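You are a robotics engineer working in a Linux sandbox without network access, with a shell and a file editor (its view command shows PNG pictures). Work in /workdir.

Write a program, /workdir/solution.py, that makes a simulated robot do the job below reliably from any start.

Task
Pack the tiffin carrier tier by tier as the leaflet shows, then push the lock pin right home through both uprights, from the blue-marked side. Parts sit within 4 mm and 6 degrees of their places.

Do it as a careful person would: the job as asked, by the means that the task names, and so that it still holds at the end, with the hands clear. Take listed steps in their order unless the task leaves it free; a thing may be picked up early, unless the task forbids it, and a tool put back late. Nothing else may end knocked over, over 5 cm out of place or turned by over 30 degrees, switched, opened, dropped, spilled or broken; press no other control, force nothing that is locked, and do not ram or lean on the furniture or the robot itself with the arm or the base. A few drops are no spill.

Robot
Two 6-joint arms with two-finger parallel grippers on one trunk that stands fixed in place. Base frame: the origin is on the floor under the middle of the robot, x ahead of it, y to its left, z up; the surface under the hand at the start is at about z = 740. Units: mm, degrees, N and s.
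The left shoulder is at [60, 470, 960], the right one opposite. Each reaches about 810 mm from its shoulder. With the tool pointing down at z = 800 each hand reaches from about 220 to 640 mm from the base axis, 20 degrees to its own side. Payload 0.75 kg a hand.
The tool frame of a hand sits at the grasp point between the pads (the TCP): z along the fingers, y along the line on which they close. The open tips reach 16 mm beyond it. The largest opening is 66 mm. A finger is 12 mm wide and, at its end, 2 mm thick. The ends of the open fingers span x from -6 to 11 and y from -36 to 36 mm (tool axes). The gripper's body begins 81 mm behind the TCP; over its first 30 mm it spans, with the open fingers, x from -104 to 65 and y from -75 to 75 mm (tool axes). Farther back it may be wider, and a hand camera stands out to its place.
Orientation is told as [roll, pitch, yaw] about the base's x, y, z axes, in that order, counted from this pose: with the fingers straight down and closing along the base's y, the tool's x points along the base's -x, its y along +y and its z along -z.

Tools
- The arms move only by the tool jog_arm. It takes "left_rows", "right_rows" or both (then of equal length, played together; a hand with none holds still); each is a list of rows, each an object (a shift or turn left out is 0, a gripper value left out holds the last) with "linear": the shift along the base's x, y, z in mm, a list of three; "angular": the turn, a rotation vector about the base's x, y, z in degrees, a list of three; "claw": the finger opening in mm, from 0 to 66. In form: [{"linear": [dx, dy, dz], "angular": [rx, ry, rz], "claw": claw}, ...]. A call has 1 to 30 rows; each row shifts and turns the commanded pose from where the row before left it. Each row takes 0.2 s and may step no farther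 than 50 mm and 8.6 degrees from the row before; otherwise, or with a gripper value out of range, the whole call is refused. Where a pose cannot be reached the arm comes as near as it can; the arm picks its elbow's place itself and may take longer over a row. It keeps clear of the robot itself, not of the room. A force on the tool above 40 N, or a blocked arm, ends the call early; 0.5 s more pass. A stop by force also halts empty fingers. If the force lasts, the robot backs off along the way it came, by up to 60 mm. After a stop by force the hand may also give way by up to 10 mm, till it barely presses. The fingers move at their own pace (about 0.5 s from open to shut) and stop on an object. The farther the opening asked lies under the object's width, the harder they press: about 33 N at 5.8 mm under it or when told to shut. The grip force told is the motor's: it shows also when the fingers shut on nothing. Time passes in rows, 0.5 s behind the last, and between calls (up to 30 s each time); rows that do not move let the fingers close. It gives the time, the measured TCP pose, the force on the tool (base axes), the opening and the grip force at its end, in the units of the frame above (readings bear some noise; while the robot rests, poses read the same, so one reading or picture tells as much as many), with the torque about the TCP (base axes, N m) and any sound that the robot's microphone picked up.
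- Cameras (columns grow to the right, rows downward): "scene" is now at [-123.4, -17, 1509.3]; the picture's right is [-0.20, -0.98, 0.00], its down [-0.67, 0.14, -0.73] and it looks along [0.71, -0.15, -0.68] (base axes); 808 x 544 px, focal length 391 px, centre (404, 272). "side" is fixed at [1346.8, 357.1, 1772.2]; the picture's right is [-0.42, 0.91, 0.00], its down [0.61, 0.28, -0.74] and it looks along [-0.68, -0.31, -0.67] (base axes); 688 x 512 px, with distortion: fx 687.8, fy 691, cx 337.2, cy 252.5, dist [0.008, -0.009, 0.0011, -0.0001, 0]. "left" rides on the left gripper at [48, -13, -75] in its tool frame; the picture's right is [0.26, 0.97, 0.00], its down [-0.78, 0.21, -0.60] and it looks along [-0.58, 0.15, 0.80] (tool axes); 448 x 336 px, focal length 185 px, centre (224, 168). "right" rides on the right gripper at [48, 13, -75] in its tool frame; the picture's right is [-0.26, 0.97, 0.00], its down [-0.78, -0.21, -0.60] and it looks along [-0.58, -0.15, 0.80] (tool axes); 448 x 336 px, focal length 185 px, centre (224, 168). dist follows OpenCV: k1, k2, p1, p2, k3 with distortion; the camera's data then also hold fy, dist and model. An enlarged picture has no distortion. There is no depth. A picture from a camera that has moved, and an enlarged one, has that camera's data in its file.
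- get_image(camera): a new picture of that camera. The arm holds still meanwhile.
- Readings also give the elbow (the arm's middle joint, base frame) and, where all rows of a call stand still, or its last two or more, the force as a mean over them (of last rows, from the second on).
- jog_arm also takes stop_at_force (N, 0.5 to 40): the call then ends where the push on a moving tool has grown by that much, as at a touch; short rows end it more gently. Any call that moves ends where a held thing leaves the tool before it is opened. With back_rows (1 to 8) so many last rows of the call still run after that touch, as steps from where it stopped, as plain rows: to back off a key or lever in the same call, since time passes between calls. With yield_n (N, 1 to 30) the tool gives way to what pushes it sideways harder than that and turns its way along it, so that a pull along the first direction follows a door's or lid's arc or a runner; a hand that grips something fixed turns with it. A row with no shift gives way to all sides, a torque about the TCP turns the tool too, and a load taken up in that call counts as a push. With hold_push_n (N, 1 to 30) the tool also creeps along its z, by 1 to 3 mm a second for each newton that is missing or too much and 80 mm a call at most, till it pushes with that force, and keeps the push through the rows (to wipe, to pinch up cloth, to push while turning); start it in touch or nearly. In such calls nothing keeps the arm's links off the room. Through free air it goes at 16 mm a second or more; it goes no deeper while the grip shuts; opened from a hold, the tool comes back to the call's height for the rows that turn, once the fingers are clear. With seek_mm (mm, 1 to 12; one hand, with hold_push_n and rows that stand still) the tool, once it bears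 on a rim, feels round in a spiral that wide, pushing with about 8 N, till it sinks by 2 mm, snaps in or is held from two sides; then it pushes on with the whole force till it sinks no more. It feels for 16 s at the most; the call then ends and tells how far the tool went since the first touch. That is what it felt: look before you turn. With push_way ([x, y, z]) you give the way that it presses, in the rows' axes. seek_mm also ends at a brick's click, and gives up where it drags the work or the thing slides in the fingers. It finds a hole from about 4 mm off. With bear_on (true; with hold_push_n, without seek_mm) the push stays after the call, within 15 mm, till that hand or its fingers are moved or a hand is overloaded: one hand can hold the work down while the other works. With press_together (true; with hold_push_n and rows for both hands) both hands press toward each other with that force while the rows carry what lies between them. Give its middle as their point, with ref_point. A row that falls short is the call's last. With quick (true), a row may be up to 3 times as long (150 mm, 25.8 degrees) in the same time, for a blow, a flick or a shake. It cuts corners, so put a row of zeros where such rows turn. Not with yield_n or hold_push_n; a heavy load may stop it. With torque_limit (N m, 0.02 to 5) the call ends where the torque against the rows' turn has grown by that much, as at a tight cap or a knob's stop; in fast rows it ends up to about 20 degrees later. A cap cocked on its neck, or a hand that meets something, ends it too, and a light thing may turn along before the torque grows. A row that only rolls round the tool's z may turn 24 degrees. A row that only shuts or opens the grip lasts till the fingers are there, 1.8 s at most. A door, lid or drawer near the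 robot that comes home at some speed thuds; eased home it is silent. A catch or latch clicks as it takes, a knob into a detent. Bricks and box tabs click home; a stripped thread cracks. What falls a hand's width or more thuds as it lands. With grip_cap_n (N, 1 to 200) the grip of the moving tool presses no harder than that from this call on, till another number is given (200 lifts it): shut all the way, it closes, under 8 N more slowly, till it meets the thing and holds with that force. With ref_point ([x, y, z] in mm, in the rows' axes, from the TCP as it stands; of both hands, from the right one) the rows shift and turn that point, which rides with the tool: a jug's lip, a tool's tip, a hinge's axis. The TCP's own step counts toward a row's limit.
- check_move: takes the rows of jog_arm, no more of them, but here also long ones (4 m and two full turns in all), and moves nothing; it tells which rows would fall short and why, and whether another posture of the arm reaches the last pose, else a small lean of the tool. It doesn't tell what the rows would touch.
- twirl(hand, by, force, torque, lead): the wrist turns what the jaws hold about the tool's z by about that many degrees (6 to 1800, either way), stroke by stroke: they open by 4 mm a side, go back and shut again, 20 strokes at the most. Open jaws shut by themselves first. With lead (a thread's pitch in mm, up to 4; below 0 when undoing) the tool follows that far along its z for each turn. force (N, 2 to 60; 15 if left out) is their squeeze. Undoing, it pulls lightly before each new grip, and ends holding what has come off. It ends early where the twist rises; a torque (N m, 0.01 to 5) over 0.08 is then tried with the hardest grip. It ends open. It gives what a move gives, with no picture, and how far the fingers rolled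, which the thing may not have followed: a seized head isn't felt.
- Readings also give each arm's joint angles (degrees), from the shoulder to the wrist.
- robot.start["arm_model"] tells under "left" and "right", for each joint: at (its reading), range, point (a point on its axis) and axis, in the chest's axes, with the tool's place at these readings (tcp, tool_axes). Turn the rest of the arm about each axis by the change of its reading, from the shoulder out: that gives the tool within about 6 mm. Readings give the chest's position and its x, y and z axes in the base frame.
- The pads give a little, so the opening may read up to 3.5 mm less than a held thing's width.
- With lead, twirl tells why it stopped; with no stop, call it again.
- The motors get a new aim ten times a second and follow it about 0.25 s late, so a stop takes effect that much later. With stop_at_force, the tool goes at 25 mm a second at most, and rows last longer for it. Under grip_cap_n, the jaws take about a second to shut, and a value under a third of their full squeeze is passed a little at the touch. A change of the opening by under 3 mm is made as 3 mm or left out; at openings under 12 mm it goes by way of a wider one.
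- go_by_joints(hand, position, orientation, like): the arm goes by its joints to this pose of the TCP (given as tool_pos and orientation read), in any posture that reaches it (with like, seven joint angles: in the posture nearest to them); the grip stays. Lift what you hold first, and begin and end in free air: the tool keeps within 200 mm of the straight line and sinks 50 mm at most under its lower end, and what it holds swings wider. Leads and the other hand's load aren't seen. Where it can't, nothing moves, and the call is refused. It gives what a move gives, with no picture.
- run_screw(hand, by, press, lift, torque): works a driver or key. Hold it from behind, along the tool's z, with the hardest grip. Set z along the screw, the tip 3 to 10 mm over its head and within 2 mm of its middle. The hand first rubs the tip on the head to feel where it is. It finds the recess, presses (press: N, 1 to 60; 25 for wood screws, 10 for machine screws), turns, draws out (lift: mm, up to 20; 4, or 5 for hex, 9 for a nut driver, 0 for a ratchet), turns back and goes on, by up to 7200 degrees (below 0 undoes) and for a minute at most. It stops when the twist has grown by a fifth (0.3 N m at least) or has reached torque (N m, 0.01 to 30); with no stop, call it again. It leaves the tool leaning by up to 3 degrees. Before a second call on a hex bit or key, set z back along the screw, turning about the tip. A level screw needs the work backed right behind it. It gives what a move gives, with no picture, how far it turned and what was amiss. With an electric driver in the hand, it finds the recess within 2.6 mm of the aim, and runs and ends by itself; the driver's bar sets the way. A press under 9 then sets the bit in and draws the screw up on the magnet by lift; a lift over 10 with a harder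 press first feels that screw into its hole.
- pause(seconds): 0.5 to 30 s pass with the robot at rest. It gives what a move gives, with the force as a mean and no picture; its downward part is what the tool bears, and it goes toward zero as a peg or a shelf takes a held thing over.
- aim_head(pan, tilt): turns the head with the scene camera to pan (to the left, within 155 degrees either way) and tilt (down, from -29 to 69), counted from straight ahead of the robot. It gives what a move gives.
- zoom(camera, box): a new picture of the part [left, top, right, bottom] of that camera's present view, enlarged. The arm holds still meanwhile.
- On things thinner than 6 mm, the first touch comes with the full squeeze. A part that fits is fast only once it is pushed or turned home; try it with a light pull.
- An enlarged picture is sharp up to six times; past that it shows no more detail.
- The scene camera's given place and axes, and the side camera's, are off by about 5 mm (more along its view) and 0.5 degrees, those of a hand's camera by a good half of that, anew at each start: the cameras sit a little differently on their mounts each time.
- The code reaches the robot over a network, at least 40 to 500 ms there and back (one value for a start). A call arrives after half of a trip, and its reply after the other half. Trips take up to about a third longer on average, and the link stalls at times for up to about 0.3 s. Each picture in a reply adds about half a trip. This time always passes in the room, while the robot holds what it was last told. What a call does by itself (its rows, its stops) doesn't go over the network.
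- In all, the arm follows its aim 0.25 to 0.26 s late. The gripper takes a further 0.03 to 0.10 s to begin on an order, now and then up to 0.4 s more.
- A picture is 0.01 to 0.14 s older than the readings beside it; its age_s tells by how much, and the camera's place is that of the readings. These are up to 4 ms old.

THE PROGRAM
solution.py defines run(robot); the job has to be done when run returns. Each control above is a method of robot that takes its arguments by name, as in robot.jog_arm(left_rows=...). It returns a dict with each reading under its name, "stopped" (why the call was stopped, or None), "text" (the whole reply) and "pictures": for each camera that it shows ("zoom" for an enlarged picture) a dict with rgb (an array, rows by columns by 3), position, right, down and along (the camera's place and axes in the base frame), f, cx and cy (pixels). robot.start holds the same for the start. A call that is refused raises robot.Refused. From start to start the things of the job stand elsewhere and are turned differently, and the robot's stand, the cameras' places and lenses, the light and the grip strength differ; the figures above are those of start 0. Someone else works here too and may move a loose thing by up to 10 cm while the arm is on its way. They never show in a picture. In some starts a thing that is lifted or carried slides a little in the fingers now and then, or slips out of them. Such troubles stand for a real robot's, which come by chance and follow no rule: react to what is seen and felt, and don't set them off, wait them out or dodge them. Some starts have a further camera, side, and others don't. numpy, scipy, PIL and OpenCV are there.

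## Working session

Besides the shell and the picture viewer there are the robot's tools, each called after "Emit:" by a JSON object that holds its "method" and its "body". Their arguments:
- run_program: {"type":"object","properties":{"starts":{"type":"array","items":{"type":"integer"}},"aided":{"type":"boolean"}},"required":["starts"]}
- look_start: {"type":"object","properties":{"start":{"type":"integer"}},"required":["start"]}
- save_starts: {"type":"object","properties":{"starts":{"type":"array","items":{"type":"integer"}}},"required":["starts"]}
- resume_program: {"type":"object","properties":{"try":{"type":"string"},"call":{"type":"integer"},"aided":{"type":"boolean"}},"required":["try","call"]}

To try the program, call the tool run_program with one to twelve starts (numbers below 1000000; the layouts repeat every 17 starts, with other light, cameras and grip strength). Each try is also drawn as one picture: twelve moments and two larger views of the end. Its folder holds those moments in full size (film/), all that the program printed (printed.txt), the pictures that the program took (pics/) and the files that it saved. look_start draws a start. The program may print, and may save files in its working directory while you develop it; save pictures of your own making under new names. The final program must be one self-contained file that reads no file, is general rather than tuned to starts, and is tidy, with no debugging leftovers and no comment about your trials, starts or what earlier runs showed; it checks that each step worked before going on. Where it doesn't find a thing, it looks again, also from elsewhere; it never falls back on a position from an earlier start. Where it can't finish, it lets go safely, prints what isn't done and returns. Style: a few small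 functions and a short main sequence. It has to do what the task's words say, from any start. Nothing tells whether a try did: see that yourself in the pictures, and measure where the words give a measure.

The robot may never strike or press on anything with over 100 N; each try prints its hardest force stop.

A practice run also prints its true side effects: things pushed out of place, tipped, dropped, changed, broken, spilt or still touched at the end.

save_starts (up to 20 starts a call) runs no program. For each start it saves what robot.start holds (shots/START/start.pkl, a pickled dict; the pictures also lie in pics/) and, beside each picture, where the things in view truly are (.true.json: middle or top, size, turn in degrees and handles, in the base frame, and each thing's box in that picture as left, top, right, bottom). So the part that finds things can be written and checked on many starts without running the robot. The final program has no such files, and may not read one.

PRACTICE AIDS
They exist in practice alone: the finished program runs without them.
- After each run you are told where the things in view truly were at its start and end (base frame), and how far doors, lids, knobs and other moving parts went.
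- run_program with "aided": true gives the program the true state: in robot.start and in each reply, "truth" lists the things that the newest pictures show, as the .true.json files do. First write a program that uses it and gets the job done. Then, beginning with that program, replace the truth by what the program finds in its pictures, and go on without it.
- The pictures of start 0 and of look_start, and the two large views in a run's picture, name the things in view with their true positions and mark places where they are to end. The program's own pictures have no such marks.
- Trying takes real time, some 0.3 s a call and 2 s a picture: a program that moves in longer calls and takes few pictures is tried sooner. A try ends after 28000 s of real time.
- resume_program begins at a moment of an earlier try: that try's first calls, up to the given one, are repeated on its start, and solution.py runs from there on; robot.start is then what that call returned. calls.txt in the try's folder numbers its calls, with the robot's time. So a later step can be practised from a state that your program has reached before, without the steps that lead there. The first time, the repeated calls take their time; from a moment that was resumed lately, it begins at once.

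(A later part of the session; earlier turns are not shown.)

```bash
cd /workdir && wc -l src/*.py dev/*.py && cat build.sh && cat src/a_geometry.py
```

```text
   309 src/a_geometry.py
   286 src/b_vision.py
   184 src/c_arm.py
   157 src/d_cell.py
   415 src/e_task.py
    11 dev/an1.py
    13 dev/an2.py
    27 dev/an3.py
    28 dev/an4.py
    33 dev/an5.py
    31 dev/an6.py
    27 dev/an7.py
    30 dev/an8.py
    50 dev/ba.py
    39 dev/ba2.py
   108 dev/base.py
    19 dev/col.py
    30 dev/e1.py
    23 dev/e2.py
    22 dev/e3.py
    17 dev/e4.py
    27 dev/e5.py
    22 dev/e6.py
    18 dev/e7.py
     7 dev/ed.py
    22 dev/f1.py
    11 dev/fake.py
    41 dev/fing.py
    82 dev/hook.py
    23 dev/lay.py
    10 dev/m1.py
    13 dev/plot.py
     9 dev/r1.py
    21 dev/r2.py
    12 dev/r3.py
    10 dev/r4.py
    15 dev/rep.py
    74 dev/shapefit.py
     7 dev/sum.py
    18 dev/t1.py
   188 dev/vis.py
  2489 total
#!/bin/sh
cd /workdir; cat src/[a-e]_*.py > core.py
if [ "$1" = final ]; then cp core.py solution.py; else cat core.py dev/hook.py $1 > solution.py; fi
python3 -m py_compile solution.py && wc -l core.py
"""Pack the tiffin carrier tier by tier and lock it with its pin.

Parts are found by colour and measured by fitting their edges in the pictures.
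One Kalman filter holds their poses together with the errors of the arms and
cameras, so every close look also corrects the reach. Units: mm and degrees.
"""
from collections import namedtuple
from functools import lru_cache
from itertools import product

import cv2
import numpy as np
from numpy.linalg import inv, norm, solve
from scipy.spatial import ConvexHull
from scipy.spatial.transform import Rotation

TABLE = 740.0
DOWN = np.diag([-1.0, 1.0, -1.0, 1.0])


class Trouble(Exception):
    """A step did not work out."""


# ---------------------------------------------------------------------- poses

def poses(twists):
    """4x4 poses from rows of a shift and a rotation vector."""
    twists = np.asarray(twists, float)
    out = np.zeros(twists.shape[:-1] + (4, 4))
    spin = Rotation.from_rotvec(np.radians(twists[..., 3:]).reshape(-1, 3))
    out[..., :3, :3] = spin.as_matrix().reshape(out[..., :3, :3].shape)
    out[..., :3, 3] = twists[..., :3]
    out[..., 3, 3] = 1
    return out


def pose(x=0, y=0, z=0, rx=0, ry=0, rz=0):
    out = np.eye(4)
    out[:3, :3] = cv2.Rodrigues(np.radians([float(rx), float(ry), float(rz)]))[0]
    out[:3, 3] = x, y, z
    return out


def twist(start, end):
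    """The shift and rotation vector from one pose to another, in the axes of the first."""
    step = inv(start) @ end
    return np.r_[step[:3, 3], np.degrees(Rotation.from_matrix(step[:3, :3]).as_rotvec())]


def apply(frames, points):
    return points @ np.swapaxes(frames[..., :3, :3], -1, -2) + frames[..., None, :3, 3]


def position(frame):
    return frame[:3, 3]


def apart(frames, other):
    """The level distance between poses."""
    return norm(frames[..., :2, 3] - other[:2, 3], axis=-1)


def heading(frames):
    return np.degrees(np.arctan2(frames[..., 1, 0], frames[..., 0, 0]))


def lean(frame):
    """The angle between the frame's z axis and that of its parent."""
    return np.degrees(np.arccos(np.clip(frame[2, 2], -1, 1)))


def between(start, end, step):
    """Poses on the straight way, about step mm apart, without the start."""
    way = twist(start, end)
    count = int(max(norm(way[:3]) / step, 3 * norm(way[3:]) / step)) + 1
    return start @ poses(np.linspace(0, 1, count + 1)[1:, None] * way)


def circle(radius, z, count):
    angle = np.arange(count) * 2 * np.pi / count
    return np.c_[radius * np.cos(angle), radius * np.sin(angle), np.full(count, z)]


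# --------------------------------------------------------------------- shapes

class Shape:
    """Edge samples to look for in pictures, and convex blocks that hide things and take up room."""

    def __init__(self):
        self.samples, self.blocks = [], []

    def line(self, start, end, count, radius=0):
        """A straight edge or, with a radius, the two outlines of a cylinder about it."""
        way = np.subtract(end, start)
        for share, side in product((np.arange(count) + 0.5) / count, {radius, -radius}):
            self.samples.append(np.r_[start + share * way, way / norm(way), side])

    def ring(self, radius, z, count):
        self.samples += [(x, y, z, -y / radius, x / radius, 0, 0) for x, y, _ in circle(radius, z, count)]

    def cuboid(self, xs, ys, zs):
        self.blocks.append(list(product(xs, ys, zs)))

    def drum(self, *rims):
        self.blocks.append(np.vstack([circle(radius, z, 20) for radius, z in rims]))

    def wall(self, inner, outer, zs):
        piece = np.array(list(product((inner + 0.3, outer - 0.4), (-7, 7), zs)))
        self.blocks += [apply(pose(rz=angle), piece) for angle in range(0, 360, 12)]

    def finish(self, placed=np.eye(4)):
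        samples = np.array(self.samples).reshape(-1, 7)
        self.points = apply(placed, samples[:, :3])
        self.tangents = samples[:, 3:6] @ placed[:3, :3].T
        self.radii = samples[:, 6:]
        blocks = [apply(placed, np.array(block, float)) for block in self.blocks]
        faces = [np.unique(ConvexHull(block).equations.round(4), axis=0) for block in blocks]
        self.faces = np.vstack(faces).astype(np.float32)
        self.first_faces = np.cumsum([0] + [len(f) for f in faces[:-1]])
        self.corners = np.vstack(blocks)
        self.size, self.radius = norm(self.corners, axis=1).max(), norm(self.corners[:, :2], axis=1).max()
        return self

    def edges(self, eye):
        """The edge samples as they lie for an eye at that place."""
        sight = eye - self.points
        sight -= self.tangents * (sight * self.tangents).sum(1, keepdims=True)
        distance = norm(sight, axis=1, keepdims=True)
        sight, sine = sight / distance, np.clip(self.radii / distance, -1, 1)
        return self.points + self.radii * (np.cross(self.tangents, sight) * np.sqrt(1 - sine ** 2) + sight * sine)

    def heights(self, points):
        return points.astype(np.float32) @ self.faces[:, :3].T + self.faces[:, 3]

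    def distance(self, points):
        """The least distance of the points from the blocks, negative inside."""
        if not len(points):
            return np.inf
        return np.maximum.reduceat(self.heights(points), self.first_faces, 1).min()

    def hides(self, points, eye):
        near, far = self.heights(points) + 0.35, self.heights(eye) + 0.35
        with np.errstate(all='ignore'):
            crossing = near / (near - far)
        enter = np.maximum.reduceat(np.where(near > 0, np.where(far > 0, 2, crossing), 0), self.first_faces, 1)
        leave = np.minimum.reduceat(np.where((far > 0) & (near <= 0), crossing, 1), self.first_faces, 1)
        return (enter < leave).any(1)


UPRIGHT_X, UPRIGHT_TOP, HOLE_Z = 69.0, 179.0, 164.2
TIER_HEIGHT, FLOOR_Z, BOX_KNOB_Y = 48.0, 6.0, 25.8
PIN_HEAD, PIN_TIP = 13.0, 169.0
FINGER_X, FINGER_Z = 2.5, 16.4


def frame_shape():
    """The blue upright stands on the +x side."""
    shape = Shape()
    for radius, z in ((64, 3.7), (61, 8.5), (57.8, 8.5), (57, 3.7)):
        shape.ring(radius, z, 48)
    shape.drum((64, 0), (64, 3.7))
    shape.wall(57.8, 61, (3, 8.5))
    for end, side in product((1, -1), (1, -1)):
        faces = (end * (UPRIGHT_X - 1.5), end * (UPRIGHT_X + 1.5))
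        outline = ((side * 9, 0), (side * 9, 171.5), (side * 4.2, UPRIGHT_TOP), (0, UPRIGHT_TOP))
        for x in faces:
            shape.line((x, side * 9, 10), (x, side * 9, 171), 28)
            shape.line((x, *outline[1]), (x, *outline[2]), 4)
            shape.line((x, *outline[2]), (x, *outline[3]), 2)
            shape.line((x, side * 4.25, HOLE_Z - 4.25), (x, side * 4.25, HOLE_Z + 4.25), 4)
            shape.line((x, -4.25, HOLE_Z + side * 4.25), (x, 4.25, HOLE_Z + side * 4.25), 4)
        shape.blocks.append([(x, y, z) for x in faces for y, z in outline + ((-side, 0),)])
    return shape.finish()


def tier_shape(dividers):
    """The forks and the first divider lie along x."""
    shape = Shape()
    for radius, z, count in ((60, TIER_HEIGHT, 72), (57.9, TIER_HEIGHT, 72), (60, 4.8, 48), (57, FLOOR_Z, 48)):
        shape.ring(radius, z, count)
    shape.line((0, 0, 5), (0, 0, TIER_HEIGHT), 8, radius=60)
    shape.drum((55, 0), (58, FLOOR_Z))
    shape.wall(57.9, 60, (4.8, TIER_HEIGHT))
    for angle in dividers:
        for side in (0.8, -0.8):
            shape.line(*apply(pose(rz=angle), np.array([(-56, side, 20), (56, side, 20)])), 20)
        shape.blocks.append(apply(pose(rz=angle), np.array(list(product((-57, 57), (-0.8, 0.8), (0, 20))))))
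    for end, side in product((1, -1), (1, -1)):
        for y in (side * 10.2, side * 13.8):
            shape.line((end * 60, y, 38), (end * 76, y, 38), 5)
            shape.line((end * 60, y, 26), (end * 76, y, 26), 3)
            shape.line((end * 76, y, 26), (end * 76, y, 38), 3)
        shape.cuboid((end * 59, end * 76), (side * 10.2, side * 13.8), (26, 38))
    return shape.finish()


def with_knob(shape, foot, bulge, top):
    """Add a knob with these three rims, each a radius and a height."""
    for rim in (foot, bulge, top):
        shape.ring(*rim, int(bulge[0] * 2))
    shape.line((0, 0, foot[1]), (0, 0, bulge[1]), 5, radius=(foot[0] + bulge[0]) / 2)
    shape.drum(foot, bulge, top)
    return shape.finish()


def box_shape():
    """The knob stands on the z axis and the round side faces +y."""
    shape = Shape()
    angle = np.radians(np.linspace(3, 177, 13))
    outline = np.c_[55 * np.cos(angle), 55 * np.sin(angle) - BOX_KNOB_Y]
    for z, share in ((21, 4), (17.8, 2), (3.5, 1)):
        for i in range(len(outline)):
            shape.line((*outline[i - 1], z), (*outline[i], z), share if i else 8 * share)
    shape.blocks.append([(*corner, z) for corner in outline for z in (3.5, 21)])
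    return with_knob(shape, (6.45, 21), (7.4, 31.7), (6, 34))


def pot_shape():
    shape = Shape()
    for radius, z, count in ((20.9, 20.9, 48), (21, 17.9, 32), (20.8, 3.3, 16)):
        shape.ring(radius, z, count)
    shape.line((0, 0, 4), (0, 0, 18), 4, radius=20.9)
    shape.drum((20.8, 3.3), (21, 20.9))
    return with_knob(shape, (6.45, 20.9), (7.45, 31.8), (6, 34))


def lid_shape():
    shape = Shape()
    shape.ring(60, 5.1, 96)
    shape.drum((54, 0), (60, 5.1), (12, 7))
    return with_knob(shape, (11.5, 7), (13, 23), (11.7, 26))


def pin_shape():
    """The middle of the head is the origin and the tip lies on the +x side."""
    shape = Shape()
    shape.line((0, 0, PIN_HEAD), (0, 0, PIN_TIP - 6), 40, radius=2.9)
    shape.line((0, 0, 3 - PIN_HEAD), (0, 0, PIN_HEAD - 3), 10, radius=12)
    for radius, z, count in ((9, -PIN_HEAD, 24), (9, PIN_HEAD, 24), (1, PIN_TIP, 8)):
        shape.ring(radius, z, count)
    shape.drum((9, -PIN_HEAD), (12, 3 - PIN_HEAD), (12, PIN_HEAD - 3), (9, PIN_HEAD))
    shape.drum((2.9, PIN_HEAD), (2.9, PIN_TIP - 6), (1, PIN_TIP))
    return shape.finish(pose(ry=90))


@lru_cache(maxsize=None)
def hand_shape(opening, fingers_only=False):
    """The gripper in its tool frame; the edge samples outline the fingertips for its own camera."""
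    shape = Shape()
    for side in (1, -1):
        front, back = (np.array([x, side * opening / 2, FINGER_Z]) for x in (5.25, -5.25))
        shape.line(front, front + (5.3, side * 15.1, -30), 16)
        shape.line(back, back + (-10.5, side * 2.8, -30), 16)
        shape.line(front, back, 5)
        sections = ((5.5, FINGER_Z, (0, 2)), (28.5, -48, (4, 27)), (28.5, -58, (5, 27)), (20, -74, (5, 27)))
        shape.blocks.append([(end * x, side * (opening / 2 + y), z)
                             for x, z, ys in sections for y in ys for end in (1, -1)])
    if not fingers_only:
        shape.cuboid((-24, 24), (-75, 75), (-101, -73))
        shape.cuboid((20, 63), (-24, 24), (-98, -72))
        shape.cuboid((-113, -25), (-23, 23), (-140, -88))
        shape.cuboid((-40, 34), (-40, 40), (-235, -96))
    return shape.finish(pose(x=FINGER_X))


# ---------------------------------------------------------------------- parts

def grip_at(point, roll, tilt, depth):
    """The tool pose that has the point between its pads, so far up from the fingertips."""
    return pose(*point, rz=roll) @ pose(ry=tilt) @ DOWN @ pose(-FINGER_X, 0, depth - FINGER_Z)


def knob_grips(z):
    """Tool poses in the part's frame, each with how awkward it is."""
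    return [(grip_at((0, 0, z), roll, tilt, 5.5 - abs(tilt) / 15), (tilt / 20) ** 2)
            for roll in range(0, 360, 15) for tilt in (0, 12, -12, 24, -24, 35, -35, 45, -45)]


def wall_grips():
    return [(pose(rz=middle + aside) @ grip_at((59, 0, 36), roll, tilt, 11), (tilt / 10) ** 2 + (aside / 30) ** 2)
            for middle, aside, roll, tilt in product((90, -90), range(-40, 41, 10), (90, -90), (0, 10, -10, 20, -20))]


def upright_grips():
    return [(grip_at((x, 0, 156), roll, tilt, 8 + abs(tilt) / 5), (tilt / 20) ** 2)
            for x, roll, tilt in product((UPRIGHT_X, -UPRIGHT_X), (90, -90), range(-45, 46, 15))]


def pin_grips():
    return [(grip_at((-3, 0, 0), roll, tilt, 4.5 - abs(tilt) / 15), (tilt / 15) ** 2 + (roll > 0))
            for roll, tilt in product((0, 180), range(-30, 31, 10))]


# Colours are logarithms relative to the table's: brightness, red over green, blue over green.
# The blob is the radius and the height of the coloured patch; width is what the fingers close on.
Kind = namedtuple('Kind', 'name count shape colour blob headings grips width')
PALE = (0.35, -0.15, 0.2)
EVERY_30 = range(0, 360, 30)
FRAME = Kind('frame', 1, frame_shape(), PALE, (58, 4), range(0, 180, 15), upright_grips(), 3)
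GREEN = Kind('green tier', 1, tier_shape([0]), (-0.33, -0.67, -0.07), (62, 36), range(0, 180, 30), wall_grips(), 2)
YELLOW = GREEN._replace(name='yellow tier', shape=tier_shape([0, 90]), colour=(-0.2, 0.02, -0.78))
RED = GREEN._replace(name='red tier', colour=(-0.7, 0.75, 0.08))
LID = Kind('lid', 1, lid_shape(), PALE, (58, 14), [0], knob_grips(19), 26)
RICE = Kind('rice box', 2, box_shape(), PALE, (30, 26), EVERY_30, knob_grips(29), 15)
CURRY = RICE._replace(name='curry box', colour=(-0.26, 0.3, -0.6))
POT = Kind('chutney pot', 4, pot_shape(), (-0.4, -0.48, -0.53), (21, 26), [0], knob_grips(29), 15)
PIN = Kind('lock pin', 1, pin_shape(), (-0.4, -0.7, 0.75), (13, 21), EVERY_30, pin_grips(), 24)
KINDS = (FRAME, GREEN, YELLOW, RED, LID, CURRY, RICE, POT, PIN)
```

```bash
cd /workdir && cat src/b_vision.py
```

```text
# --------------------------------------------------------------------- vision

Fit = namedtuple('Fit', 'pose score count weight pull')
CHANNELS = np.float32([[1 / 3, 1 / 3, 1 / 3], [0.9, -0.9, 0], [0.45, 0.45, -0.9]]).T
RANDOM = np.random.default_rng(0)


def camera_pose(data):
    left, _, right = np.linalg.svd(np.c_[data['right'], data['down'], data['along']])
    out = pose(*data['position'])
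    out[:3, :3] = left @ right
    return out


class Picture:
    """A picture with its contrast-normalised gradients. Points are given in the camera's frame."""

    def __init__(self, data):
        self.rgb = np.asarray(data['rgb'], np.float32)
        self.focal, self.centre = data['f'], np.array([data['cx'], data['cy']])
        self.size = np.array(self.rgb.shape[1::-1])
        image = cv2.GaussianBlur(self.rgb, (0, 0), 1.0) @ CHANNELS
        level = 8 * (cv2.GaussianBlur(image[..., 0], (0, 0), 5) + 0.3 * image[..., 0].mean() + 1)[..., None]
        self.gradient = cv2.Sobel(image, -1, 1, 0) / level, cv2.Sobel(image, -1, 0, 1) / level
        self.pyramid = []

    def project(self, points):
        return points[..., :2] / np.maximum(points[..., 2:], 1) * self.focal + self.centre

    def colours(self, points):
        pixels = (self.project(points) - 0.5).astype(np.float32)
        return cv2.remap(self.rgb, pixels, None, cv2.INTER_LINEAR, borderMode=cv2.BORDER_REPLICATE)

    def across(self, frame, points, tangents):
        """The pixels of edge samples and the edge normals there."""
        pixels = self.project(apply(frame, points))
        along = self.project(apply(frame, points + 0.1 * tangents)) - pixels
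        return pixels, along[..., ::-1] * (-1, 1) / (norm(along, axis=-1, keepdims=True) + 1e-9)

    def edge_map(self, level):
        """Edge evidence in eight directions, at the size halved so many times."""
        if not self.pyramid:
            angles = np.arange(8, dtype=np.float32) * np.pi / 8
            slopes = np.dstack([norm(self.gradient[0] * np.cos(a) + self.gradient[1] * np.sin(a), axis=2)
                                for a in angles])
            top = slopes.max(2, keepdims=True)
            evidence = (slopes / (top + 1e-6)) ** 8 * top ** 2 / (top ** 2 + 0.025 ** 2)
            for _ in range(5):
                near, far = (cv2.GaussianBlur(evidence, (0, 0), blur) for blur in (1.2, 4))
                self.pyramid.append(near - 0.6 * far)
                evidence = cv2.pyrDown(evidence)
        return self.pyramid[level]

    def evidence(self, pixels, normals, level):
        edges = self.edge_map(level)
        pixels = np.clip(pixels / 2 ** level, 0, np.array(edges.shape[1::-1]) - 1).astype(int)
        direction = np.round(np.arctan2(normals[..., 1], normals[..., 0]) * 8 / np.pi).astype(int) % 8
        return edges[pixels[..., 1], pixels[..., 0], direction].mean(-1)

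    def nearest_edges(self, pixels, normals, reach):
        """How far along each normal an edge lies, and how well it agrees (0 to 1)."""
        steps = np.arange(-int(2.5 * reach + 2), int(2.5 * reach + 2) + 1)
        slope = 0
        for aside in (-2, 0, 2):
            row = pixels + aside * normals[:, ::-1] * (1, -1) - 0.5
            grid = (row[:, None] + steps[:, None] * normals[:, None]).astype(np.float32)
            for gradient, part in zip(self.gradient, normals.T):
                slope = slope + cv2.remap(gradient, grid, None, cv2.INTER_LINEAR) * part[:, None, None] / 3
        slope = norm(slope, axis=2)
        before, here, after = slope[:, :-2], slope[:, 1:-1], slope[:, 2:]
        offset = steps[1:-1] + np.clip(0.5 * (before - after) / (before - 2 * here + after - 1e-9), -0.5, 0.5)
        weight = (here >= before) * (here > after) * here ** 2 / (here ** 2 + 0.02 ** 2)
        weight *= np.exp(-0.5 * (offset / reach) ** 2)
        best = np.arange(len(pixels)), weight.argmax(1)
        return offset[best], weight[best]


def visible(picture, shape, frame, blockers):
    """The samples of a shape that show in the picture; blockers are pairs of shape and pose."""
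    points = shape.edges(position(inv(frame)))
    seen = apply(frame, points)
    pixels = picture.project(seen)
    shown = np.flatnonzero((seen[:, 2] > 15) & (pixels > 3).all(1) & (pixels < picture.size - 3).all(1))
    for blocker, place in blockers:
        rays = seen[shown] / norm(seen[shown], axis=1, keepdims=True)
        if (norm(np.cross(rays, position(place)), axis=1) < blocker.size).any():
            shown = shown[~blocker.hides(apply(inv(place), seen[shown]), position(inv(place)))]
    return points[shown], shape.tangents[shown]


def search(picture, points, tangents, start, spread):
    """Cross-entropy search, coarse to fine, for the pose at which the samples lie on edges."""
    root = np.linalg.cholesky(spread)
    some = RANDOM.permutation(len(points))[:160]
    points, tangents = points[some], tangents[some]
    moved = picture.project(apply(start @ poses(root.T), points)) - picture.project(apply(start, points))
    coarsest = int(np.clip(np.log2(np.sqrt((moved ** 2).sum((0, 2)).mean()) / 3.5), 0, 4))
    mean, cov = np.zeros(6), np.eye(6)
    for level in np.repeat(np.arange(coarsest, -1, -1), 3):
        normals = picture.across(start @ pose(*root @ mean), points, tangents)[1]
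        tries = RANDOM.multivariate_normal(mean, cov, 600)
        score = picture.evidence(picture.project(apply(start @ poses(tries @ root.T), points)), normals, level)
        best = tries[np.argsort(0.005 * abs(score.max()) * (tries ** 2).sum(1) - score)[:30]]
        mean, cov = best.mean(0), 1.6 * np.cov(best.T) + 0.05 * cov
    return start @ pose(*root @ mean)


def spin(picture, points, tangents, start, reach):
    """The pose turned about its own z, within reach, so that most samples lie on edges."""
    frames = start @ poses(np.arange(-reach, reach, 0.7)[:, None] * np.eye(6)[5])
    return frames[picture.evidence(*picture.across(frames, points, tangents), 1).argmax()]


def refine(picture, points, tangents, frame, start, spread):
    """Gauss-Newton steps on the distances to the nearest edges. Edges that tell the heading weigh in the score."""
    for reach in (3, 2.5, 2, 1.5, 1.5, 1.5):
        pixels, normals = picture.across(frame, points, tangents)
        offset, weight = picture.nearest_edges(pixels, normals, reach)
        nudged = picture.project(apply(frame @ poses(0.01 * np.eye(6)), points))
        slope = ((nudged - pixels) * normals).sum(2) / 0.01
        scale = picture.focal / apply(frame, points)[:, 2]
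        trust = weight * min(0.2, 30 / len(points)) / (0.5 ** 2 + (0.15 * scale) ** 2)
        turning = np.average(weight, weights=slope[5] ** 2 + 1e-3)
        score = min(weight.mean(), (weight.mean() + turning) / 2)
        fit = Fit(frame, score, len(points), slope * trust @ slope.T, slope * trust @ offset)
        frame = frame @ pose(*solve(fit.weight + inv(spread), fit.pull - solve(spread, twist(start, frame))))
    return fit


def fit_shape(picture, shape, start, spread, blockers, solid=True):
    """The best of the fits from the expected pose, from a search around it and from a sweep of the heading."""
    def samples(frame):
        return visible(picture, shape, frame, blockers + [(shape, frame)] * solid)

    def better(fit, frame):
        shown = samples(frame)
        other = refine(picture, *shown, frame, start, spread) if len(shown[0]) >= 25 else fit
        return other if other.score > fit.score else fit

    best = better(Fit(start, 0, 0, None, None), start)
    if best.count and (best.score < 0.7 or np.trace(spread) > 12):
        best = better(best, search(picture, *samples(start), start, spread))
    if best.count and spread[5, 5] > 9 and len(samples(best.pose)[0]):
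        best = better(best, spin(picture, *samples(best.pose), best.pose, 3 * np.sqrt(spread[5, 5])))
    return best


class TableView:
    """The overview picture, seen from straight above."""

    PITCH = 3.0
    GRID = np.dstack(np.meshgrid(np.arange(190, 961, PITCH), np.arange(-690, 691, PITCH), indexing='ij'))

    def __init__(self, picture, camera, parts=()):
        self.picture, self.camera = picture, camera
        self.covered = {part: self.hidden_by(part) for part in parts}
        middle = (abs(self.GRID - (490, 0)) < (200, 500)).all(2)
        self.wood = np.median(self.logarithms(0)[middle], axis=0)

    def points(self, height):
        return apply(inv(self.camera), np.dstack([self.GRID, np.full(self.GRID.shape[:2], TABLE + height)]))

    def logarithms(self, height):
        return np.log(self.picture.colours(self.points(height)) + 8)

    def colours(self, height):
        red, green, blue = np.moveaxis(self.logarithms(height) - self.wood, 2, 0)
        return np.dstack([(red + green + blue) / 3, red - green, blue - green])

    def likeness(self, colour, height):
        slack = (0.25, 0.09, 0.12) if colour == PALE else (0.6, 0.2, 0.25)
        return np.exp(-0.5 * (((self.colours(height) - colour) / slack) ** 2).sum(2))

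    def blobs(self, kind, raised=0):
        """Places with a patch of the kind's colour and size, the likeliest first."""
        radius, height = kind.blob
        like = self.likeness(kind.colour, height + raised)
        near, far = (cv2.GaussianBlur(like, (0, 0), share * radius / self.PITCH) for share in (0.7, 1.3))
        score = near - far
        peaks = (score == cv2.dilate(score, np.ones((7, 7)))) & (score > 0.015) & (self.GRID[..., 0] < 800)
        for place in self.GRID[peaks][np.argsort(-score[peaks])]:
            for _ in range(3):
                weight = (like > 0.3) * (norm(self.GRID - place, axis=2) < 1.5 * radius) + 1e-9 * near
                place = np.average(self.GRID, axis=(0, 1), weights=weight)
            yield place

    def hidden_by(self, part):
        back = inv(part.pose()) @ self.camera
        points = apply(back, self.points(0))
        close = norm(points, axis=2) < 2 * part.shape.size
        mask = np.zeros(close.shape, np.uint8)
        mask[close] = part.shape.hides(points[close], position(back))
        return cv2.dilate(mask, np.ones((7, 7))) > 0

    def room(self, lifted):
        """For each grid point, how far the bare table would reach around it without these parts."""
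        colours = cv2.medianBlur(self.colours(0).astype(np.float32), 3)
        bare = (abs(colours - (-0.1, 0, -0.06)) < (0.7, 0.11, 0.2)).all(2)
        for part in lifted:
            bare |= self.covered.get(part, False)
        bare = np.pad(cv2.medianBlur(bare.astype(np.uint8), 5), 1)
        return cv2.distanceTransform(bare, cv2.DIST_L2, 5)[1:-1, 1:-1] * self.PITCH

    def fences(self, parts):
        """Points on walls around the big pale things that are not parts, such as the leaflet."""
        pale = (self.likeness(PALE, 0) > 0.2).astype(np.uint8)
        for operation, width in ((cv2.MORPH_CLOSE, 7), (cv2.MORPH_OPEN, 25)):
            pale = cv2.morphologyEx(pale, operation, cv2.getStructuringElement(cv2.MORPH_ELLIPSE, (width, width)))
        outline = self.GRID[pale > cv2.erode(pale, np.ones((3, 3)))][::4]
        for part in parts:
            outline = outline[norm(outline - position(part.pose())[:2], axis=1) > 95]
        return np.array([(*place, TABLE + z) for place in outline for z in range(20, 261, 30)]).reshape(-1, 3)


# ----------------------------------------------------------------- estimation

class Belief:
    """A Kalman filter over small corrections, six numbers to a key."""

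    def __init__(self):
        self.slots, self.mean, self.cov = {}, np.zeros(0), np.zeros((0, 0))

    def __getitem__(self, key):
        return self.mean[self.slots[key]]

    def reset(self, key, spread):
        if key not in self.slots:
            self.slots[key] = slice(len(self.mean), len(self.mean) + 6)
            self.mean, self.cov = np.pad(self.mean, (0, 6)), np.pad(self.cov, (0, 6))
        self.drift(key, spread, keep=0)

    def drift(self, key, spread, keep=1.0):
        slot = self.slots[key]
        self.mean[slot] *= keep
        self.cov[slot] *= keep
        self.cov[:, slot] *= keep
        self.cov[slot, slot] += np.diag(np.square(spread))

    def slope(self, predict, keys):
        """How the predicted pose changes with each number of the state."""
        middle, slope = predict(), np.zeros((6, len(self.mean)))
        for key in set(keys):
            for i in range(self.slots[key].start, self.slots[key].stop):
                self.mean[i] += 0.01
                slope[:, i] = twist(middle, predict()) / 0.01
                self.mean[i] -= 0.01
        return slope

    def spread(self, predict, keys):
        slope = self.slope(predict, keys)
        return slope @ self.cov @ slope.T

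    def update(self, predict, keys, fit, floor):
        """Take in a fit of the predicted pose, which is never trusted beyond the floor."""
        damping = inv(np.eye(6) + fit.weight * np.square(floor))
        weight, pull = damping @ fit.weight, damping @ fit.pull
        prior = self.mean.copy()
        for _ in range(2):
            slope = self.slope(predict, keys)
            gain = self.cov @ slope.T @ inv(np.eye(6) + weight @ slope @ self.cov @ slope.T)
            miss = slope @ (self.mean - prior) - twist(fit.pose, predict())
            self.mean = prior + gain @ (weight @ miss + pull)
        self.cov = self.cov - gain @ weight @ slope @ self.cov
        self.cov = (self.cov + self.cov.T) / 2


class Part:
    """A part on the table (no holder), in a hand, or packed on another part."""

    def __init__(self, kind, belief):
        self.kind, self.shape, self.belief = kind, kind.shape, belief
        self.holder, self.anchor = None, np.eye(4)

    def set(self, frame, spread, holder=None):
        self.holder = holder
        self.anchor = inv(holder.pose()) @ frame if holder else frame
        self.belief.reset(self, spread)

    def pose(self):
        frame = self.anchor @ pose(*self.belief[self])
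        return self.holder.pose() @ frame if self.holder else frame

    def keys(self):
        return [self] + (self.holder.keys() if self.holder else [])
```

```bash
cd /workdir && cat src/c_arm.py src/d_cell.py
```

```text
# ----------------------------------------------------------- arms and cameras

UPPER_ARM, FOREARM, WRIST = np.array([59.55, 0, 300]), 300.0, 199.7
FRICTION = np.array([0.33, 0.7, 0.45, 0.15, 0.15, 0.35])
FLEX = np.array([1.2, 1.2, 1.2, 0.3, 0.3, 0.3])


def links(shoulder, joints):
    """The frames of the upper arm, forearm and wrist, and of the tool."""
    upper = pose(*shoulder, rz=joints[0]) @ pose(ry=joints[1])
    fore = upper @ pose(*UPPER_ARM, ry=joints[2] - 90)
    wrist = fore @ pose(FOREARM, rx=joints[3]) @ pose(ry=joints[4])
    return upper, fore, wrist, wrist @ pose(rx=joints[5]) @ pose(WRIST, ry=90)


def joints_for(shoulder, tools):
    """The joint angles for one tool pose or many; not a number where out of reach."""
    x, y, z = np.moveaxis(tools[..., :3, 3] - WRIST * tools[..., :3, 2] - shoulder, -1, 0)
    upper = norm(UPPER_ARM)
    with np.errstate(invalid='ignore'):
        bend = np.arccos((x * x + y * y + z * z - upper ** 2 - FOREARM ** 2) / (2 * upper * FOREARM))
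    rise = np.arctan2(z, np.hypot(x, y)) + np.arctan2(FOREARM * np.sin(bend), upper + FOREARM * np.cos(bend))
    swing, pitch, kink = np.arctan2(y, x), bend - rise, np.arctan2(UPPER_ARM[0], UPPER_ARM[2])
    fore = Rotation.from_euler('ZY', np.nan_to_num(np.stack([swing, pitch], -1)).reshape(-1, 2)).as_matrix()
    hand = np.swapaxes(fore.reshape(tools[..., :3, :3].shape), -1, -2) @ tools[..., :3, :3]
    return np.degrees(np.stack([swing, np.pi / 2 - kink - rise, bend + kink,
                                np.arctan2(hand[..., 1, 2], -hand[..., 2, 2]),
                                np.arccos(np.clip(hand[..., 0, 2], -1, 1)),
                                np.arctan2(hand[..., 0, 1], -hand[..., 0, 0])], -1))


def strain(joints, reserve=1.0):
    """How awkward a posture is; infinite near the joints' limits, a stretched elbow or a straight wrist."""
    low = np.array([-120, -80, 20, -110, 12, -173]) + reserve * np.array([0, 0, 14, 20, 10, 8])
    high = np.array([120, 68, 160, 110, 124, 173]) - reserve * np.array([0, 3, 10, 20, 6, 8])
    _, _, elbow, fore, _, roll = np.moveaxis(joints, -1, 0)
    cost = (np.maximum(60 - elbow, 0) / 15) ** 2 + (fore / 45) ** 2 + (roll / 160) ** 4
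    return np.where(((joints > low) & (joints < high)).all(-1), cost, np.inf)


class Camera:
    """The head camera, or the one that rides on an arm."""

    def __init__(self, name, data, belief, arm=None):
        self.name, self.belief, self.arm = name, belief, arm
        self.lens = Picture(data)
        self.mount = inv(arm.reading) @ camera_pose(data) if arm else camera_pose(data)
        belief.reset(self, (2, 2, 3, 0.25, 0.25, 0.25) if arm else (4, 4, 7, 0.4, 0.4, 0.4))

    def pose(self):
        frame = self.mount @ pose(*self.belief[self])
        return self.arm.pose() @ frame if self.arm else frame

    def keys(self):
        return [self] + (self.arm.keys() if self.arm else [])

    def zoom(self, robot, low, high):
        """An enlarged picture that covers this box of pixels as far as it is in view."""
        size = self.lens.size
        low, high = np.clip(low, 0, size), np.clip(high, 0, size)
        half = size / 2 * np.clip(((high - low) / size).max(), 1 / 6, 0.99)
        middle = np.clip((low + high) / 2, half, size - half)
        box = np.r_[middle - half, middle + half].round(2).tolist()
        data = robot.zoom(camera=self.name, box=box)['pictures']['zoom']
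        if self.arm:
            self.arm.note(camera_pose(data) @ inv(self.mount))
        return Picture(data)


class Arm:
    """An arm that is aimed past its sag and friction. Its poses are true ones, as far as they are known."""

    def __init__(self, hand, robot, belief):
        self.hand, self.robot, self.belief = hand, robot, belief
        self.side = 1 if hand == 'left' else -1
        self.shoulder = np.array(robot.start['chest position']) + (60, 470 * self.side, 0)
        self.base, self.offsets, self.flex = self.keys()
        belief.reset(self.base, (4, 4, 4, 0.4, 0.4, 0.4))
        belief.reset(self.offsets, (0.6, 0.6, 0.7, 2.2, 2.2, 2.2))
        belief.reset(self.flex, FLEX)
        self.read(robot.start)
        self.restart()
        self.camera = Camera(hand, robot.start['pictures'][hand], belief, self)
        self.calibrated, self.origin = False, None

    def keys(self):
        return [(self.hand, name) for name in ('base', 'offsets', 'flex')]

    def read(self, reply):
        tool = pose(*reply[self.hand + '_tool_pos'])
        tool[:3, :3] = Rotation.from_euler('xyz', reply[self.hand + '_orientation'], degrees=True).as_matrix()
        self.note(tool @ DOWN)
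        self.opening = reply[self.hand + '_grip_width']

    def note(self, reading):
        self.reading = reading
        slack = np.linspace(0, 1.5, 4)[:, None] * (self.shoulder - position(reading)) / 700
        options = joints_for(self.shoulder, poses(np.pad(slack, ((0, 0), (0, 3)))) @ reading)
        self.joints = options[np.isfinite(options).all(1).argmax()]

    def restart(self):
        """Take the robot's command to be the one that holds the arm where it is."""
        self.aim = links(self.shoulder, self.joints - self.sag(self.joints))[-1]
        self.way, self.trim = np.zeros(6), np.zeros(6)

    def sag(self, joints):
        upper, fore, wrist, tool = (frame[:3, :3] for frame in links(self.shoulder, joints))
        upper_load, fore_load, tool_load = np.cross([upper @ UPPER_ARM / 300, fore[:, 0], tool[:, 2]], (0, 0, -1))
        return np.array([0, upper[:, 1] @ (0.9 * upper_load + 0.62 * fore_load + 0.2 * tool_load),
                         fore[:, 1] @ (0.55 * fore_load + 0.2 * tool_load),
                         0.5 * fore[:, 0] @ tool_load, 0.35 * wrist[:, 1] @ tool_load, 0])

    def stand(self):
        return pose(*self.shoulder) @ pose(*self.belief[self.base])

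    def pose_at(self, joints):
        return self.stand() @ links(np.zeros(3), joints + self.belief[self.offsets])[-1] @ pose(*self.belief[self.flex])

    def pose(self):
        return self.pose_at(self.joints)

    def joints_at(self, tools):
        tools = inv(self.stand()) @ tools @ inv(pose(*self.belief[self.flex]))
        return joints_for(np.zeros(3), tools) - self.belief[self.offsets]

    def strain(self, tools, reserve=1.0):
        return strain(self.joints_at(tools), reserve)

    def shape(self, fingers_only=False):
        return hand_shape(round(self.opening), fingers_only)

    def send(self, rows):
        for first in range(0, len(rows), 30):
            reply = self.robot.jog_arm(**{self.hand + '_rows': rows[first:first + 30]})
            self.read(reply)
            if reply['stopped'] or 'short by' in reply['text']:
                self.read(self.robot.pause(seconds=0.5))
                self.restart()
                raise Trouble('the %s arm was stopped: %s' % (self.hand, reply['stopped'] or 'out of reach'))

    def follow(self, path, free=True):
        """Go through these postures, one to a row. In free air, learn from what is missed."""
        rows, last, start = [], self.joints, self.joints
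        for joints in path:
            moved = abs(joints - last) > 0.06
            self.way, last = np.where(moved, np.sign(joints - last), self.way), np.where(moved, joints, last)
            aim = links(self.shoulder, joints - self.sag(joints) + FRICTION * self.way + self.trim)[-1]
            step = (twist(self.aim, aim).reshape(2, 3) @ self.aim[:3, :3].T)
            count = int(max(norm(step, axis=1) / (48, 8.3))) + 1
            rows += [{'linear': (step[0] / count).tolist(), 'angular': (step[1] / count).tolist()}] * count
            self.aim = aim
        self.send(rows)
        if free:
            self.trim = np.clip(self.trim + 0.6 * (path[-1] - self.joints), -2, 2)
        keep = np.exp(-norm(self.joints - start) / 60)
        self.belief.drift(self.flex, FLEX * np.sqrt(1 - keep ** 2), keep)

    def move(self, goal, step=10, free=True):
        """Take the tool straight to a pose."""
        path = self.joints_at(between(self.pose(), goal, step))
        if np.isinf(strain(path[-1], reserve=0)) or not np.isfinite(path).all():
            raise Trouble('the %s arm cannot reach that far' % self.hand)
        self.follow(path, free)

    def miss(self, goal, points=np.zeros((1, 3)), way=np.zeros(3)):
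        """How far these points of the tool frame are from their goal; along the way it counts little."""
        gaps = apply(self.pose(), points) - apply(goal, points)
        return norm(gaps - 0.75 * np.outer(gaps @ way, way), axis=1).max()

    def settle(self, goal, tolerance, points=np.zeros((1, 3)), way=np.zeros(3)):
        for _ in range(4):
            if self.miss(goal, points, way) > tolerance:
                self.move(goal, step=8)

    def claw(self, opening):
        self.send([{'claw': float(opening)}, {}, {}])


def joint_path(start, end):
    """Postures a row apart, slowing down towards the end."""
    count = int(1.4 * (abs(end - start) / (3.5, 3, 4, 6, 6, 7)).max()) + 1
    return end + (start - end) * np.linspace(1, 0, count + 1)[1:, None] ** 1.4


# -------------------------------------------------------------------- looking

GOOD_FIT = 0.5
FIT_FLOOR = np.array([0.25, 0.25, 0.25, 0.15, 0.15, 0.15])
FLAT = np.array([1, 1, 0.02, 0.01, 0.01, 1])


def slack(part, amount):
    """The spread of a part that may have shifted; the frame stays flat on the table."""
    return amount * (FLAT if part.kind is FRAME and not part.holder else np.ones(6))


class Cell:
    """The robot and all that it knows about the table."""

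    def __init__(self, robot):
        self.robot, self.belief = robot, Belief()
        self.arms = [Arm(hand, robot, self.belief) for hand in ('left', 'right')]
        robot.aim_head(pan=0, tilt=50)
        self.head = Camera('scene', robot.get_image(camera='scene')['pictures']['scene'], self.belief)
        self.parts, self.fences, self.view = [], np.zeros((0, 3)), None

    def all(self, kind):
        return [part for part in self.parts if part.kind is kind]

    def packed(self, kind):
        return [part for part in self.all(kind) if isinstance(part.holder, Part)]

    def held(self):
        return next((part for part in self.parts if part.holder in self.arms), None)

    def blockers(self, camera, part=None):
        shapes = [(other.shape, other.pose()) for other in self.parts if other is not part]
        shapes += [(arm.shape(arm is camera.arm), arm.pose()) for arm in self.arms]
        return [(shape, inv(camera.pose()) @ place) for shape, place in shapes]

    def relation(self, camera, part):
        """The part's pose before the camera, and the keys that it depends on."""
        return lambda: inv(camera.pose()) @ part.pose(), camera.keys() + part.keys()

    def spread(self, camera, part):
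        return self.belief.spread(*self.relation(camera, part)) + np.diag(np.square(2 * FIT_FLOOR))

    def picture(self, camera, parts):
        """An enlarged picture of wherever these parts may be."""
        pixels = []
        for part in parts:
            root = np.linalg.cholesky(self.spread(camera, part))
            frames = inv(camera.pose()) @ part.pose() @ poses(2.5 * np.r_[root.T, -root.T])
            pixels.append(camera.lens.project(apply(frames, part.shape.corners)).reshape(-1, 2))
        pixels = np.vstack(pixels)
        return camera.zoom(self.robot, pixels.min(0) - 4, pixels.max(0) + 4)

    def fit(self, camera, picture, part, wider=0):
        spread = self.spread(camera, part) + np.diag(np.square(slack(part, wider)))
        return fit_shape(picture, part.shape, inv(camera.pose()) @ part.pose(), spread, self.blockers(camera, part))

    def measure(self, camera, picture, part):
        """Update a part from a picture: True if it is seen, False if it is not there, None if hidden."""
        predict, keys = self.relation(camera, part)
        fit = self.fit(camera, picture, part)
        if fit.count < 40:
            return None
        if fit.score < GOOD_FIT + 0.1:
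            other = self.fit(camera, picture, part, wider=6)
            fit = other if other.score > fit.score + 0.08 else fit
        if fit.score < GOOD_FIT:
            return False
        change = twist(predict(), fit.pose)
        if change @ solve(self.spread(camera, part), change) > 30:
            self.belief.drift(part, slack(part, 6))
        self.belief.update(predict, keys, fit, FIT_FLOOR)
        return True

    def look(self, camera, *parts):
        picture = self.picture(camera, parts)
        return [self.measure(camera, picture, part) for part in parts]

    def expect(self, arm, *parts):
        """Measure parts with a hand's camera and the head's; each has to show in one of them."""
        for part, *seen in zip(parts, self.look(arm.camera, *parts), self.look(self.head, *parts)):
            if not any(seen):
                raise Trouble('the %s is not where it was expected' % part.kind.name)

    def calibrate(self, arm):
        """Find how a hand's camera sits, from its picture of the fingertips."""
        def predict():
            return inv(arm.camera.pose()) @ arm.pose()

        pixels = arm.camera.lens.project(apply(predict(), arm.shape(True).points))
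        picture = arm.camera.zoom(self.robot, pixels.min(0) - 15, pixels.max(0) + 15)
        spread = self.belief.spread(predict, [arm.camera])
        fit = fit_shape(picture, arm.shape(True), predict(), spread, [], solid=False)
        if fit.score > 0.7:
            self.belief.update(predict, [arm.camera], fit, FIT_FLOOR)
            arm.calibrated = True

    def find(self, part, place):
        """Try to find the part about that place, turned any way."""
        kind = part.kind
        turn = 90 / len(kind.headings) if len(kind.headings) > 1 else 0.1
        spread = (15, 15, 0.5, 0.15, 0.15, turn) if kind is FRAME else (12, 12, 5, 6, 6, turn)
        z = TABLE + {FRAME.name: 0, PIN.name: 20}.get(kind.name, 5)
        middle = apply(inv(self.head.pose()), np.array([(*place, z + 0.4 * kind.shape.corners[:, 2].max())]))[0]
        pixel, half = self.head.lens.project(middle), (kind.shape.size + 40) * self.head.lens.focal / middle[2]
        picture = self.head.zoom(self.robot, pixel - half * 0.8, pixel + half * 0.8)
        fits = []
        for angle in kind.headings:
            part.set(pose(*place, z, rz=angle), spread)
            fits.append(self.fit(self.head, picture, part))
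        fit = max(fits, key=lambda fit: fit.score)
        if fit.score < GOOD_FIT + 0.05:
            return False
        found = self.head.pose() @ fit.pose
        part.set(pose(*position(found)[:2], z, rz=heading(found)), spread)
        self.belief.update(*self.relation(self.head, part), fit, FIT_FLOOR)
        if kind is FRAME:
            self.face_blue(part, picture)
        return True

    def face_blue(self, frame, picture):
        """Turn the frame's axes so that +x is the blue-marked side."""
        band = np.array([list(product([UPRIGHT_X], range(-6, 7, 2), range(140, 155, 2)))], float)
        blues = []
        for angle in (0, 180):
            colours = picture.colours(apply(inv(self.head.pose()) @ frame.pose() @ pose(rz=angle), band))[0]
            blues.append(np.log((colours[:, 2] + 8) / (colours[:, 0] + 8)).mean())
        if blues[1] > blues[0]:
            frame.set(frame.pose() @ pose(rz=180), (3, 3, 0.5, 0.15, 0.15, 2))
            self.measure(self.head, picture, frame)

    def find_all(self, kind):
        """Try the likeliest patches of the kind's colour until none of its parts is missing."""
        part, misses = Part(kind, self.belief), 0
        for place in self.view.blobs(kind):
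            if len(self.all(kind)) == kind.count or misses == 5:
                break
            if all(apart(pose(*place), other.pose()) > other.kind.blob[0] + 12 for other in self.parts):
                if self.find(part, place):
                    self.parts.append(part)
                    part = Part(kind, self.belief)
                else:
                    misses += 1

    def survey(self):
        """Check the parts that lie on the table, and search for those that are missing."""
        for part in [part for part in self.parts if not part.holder]:
            self.belief.drift(part, slack(part, 2))
            if self.look(self.head, part) == [False]:
                self.parts = [other for other in self.parts if part not in other.keys()]
        self.view = TableView(Picture(self.robot.get_image(camera='scene')['pictures']['scene']), self.head.pose())
        for kind in KINDS:
            self.find_all(kind)
        self.view = TableView(self.view.picture, self.head.pose(), self.parts)
        self.fences = self.view.fences(self.parts)
```

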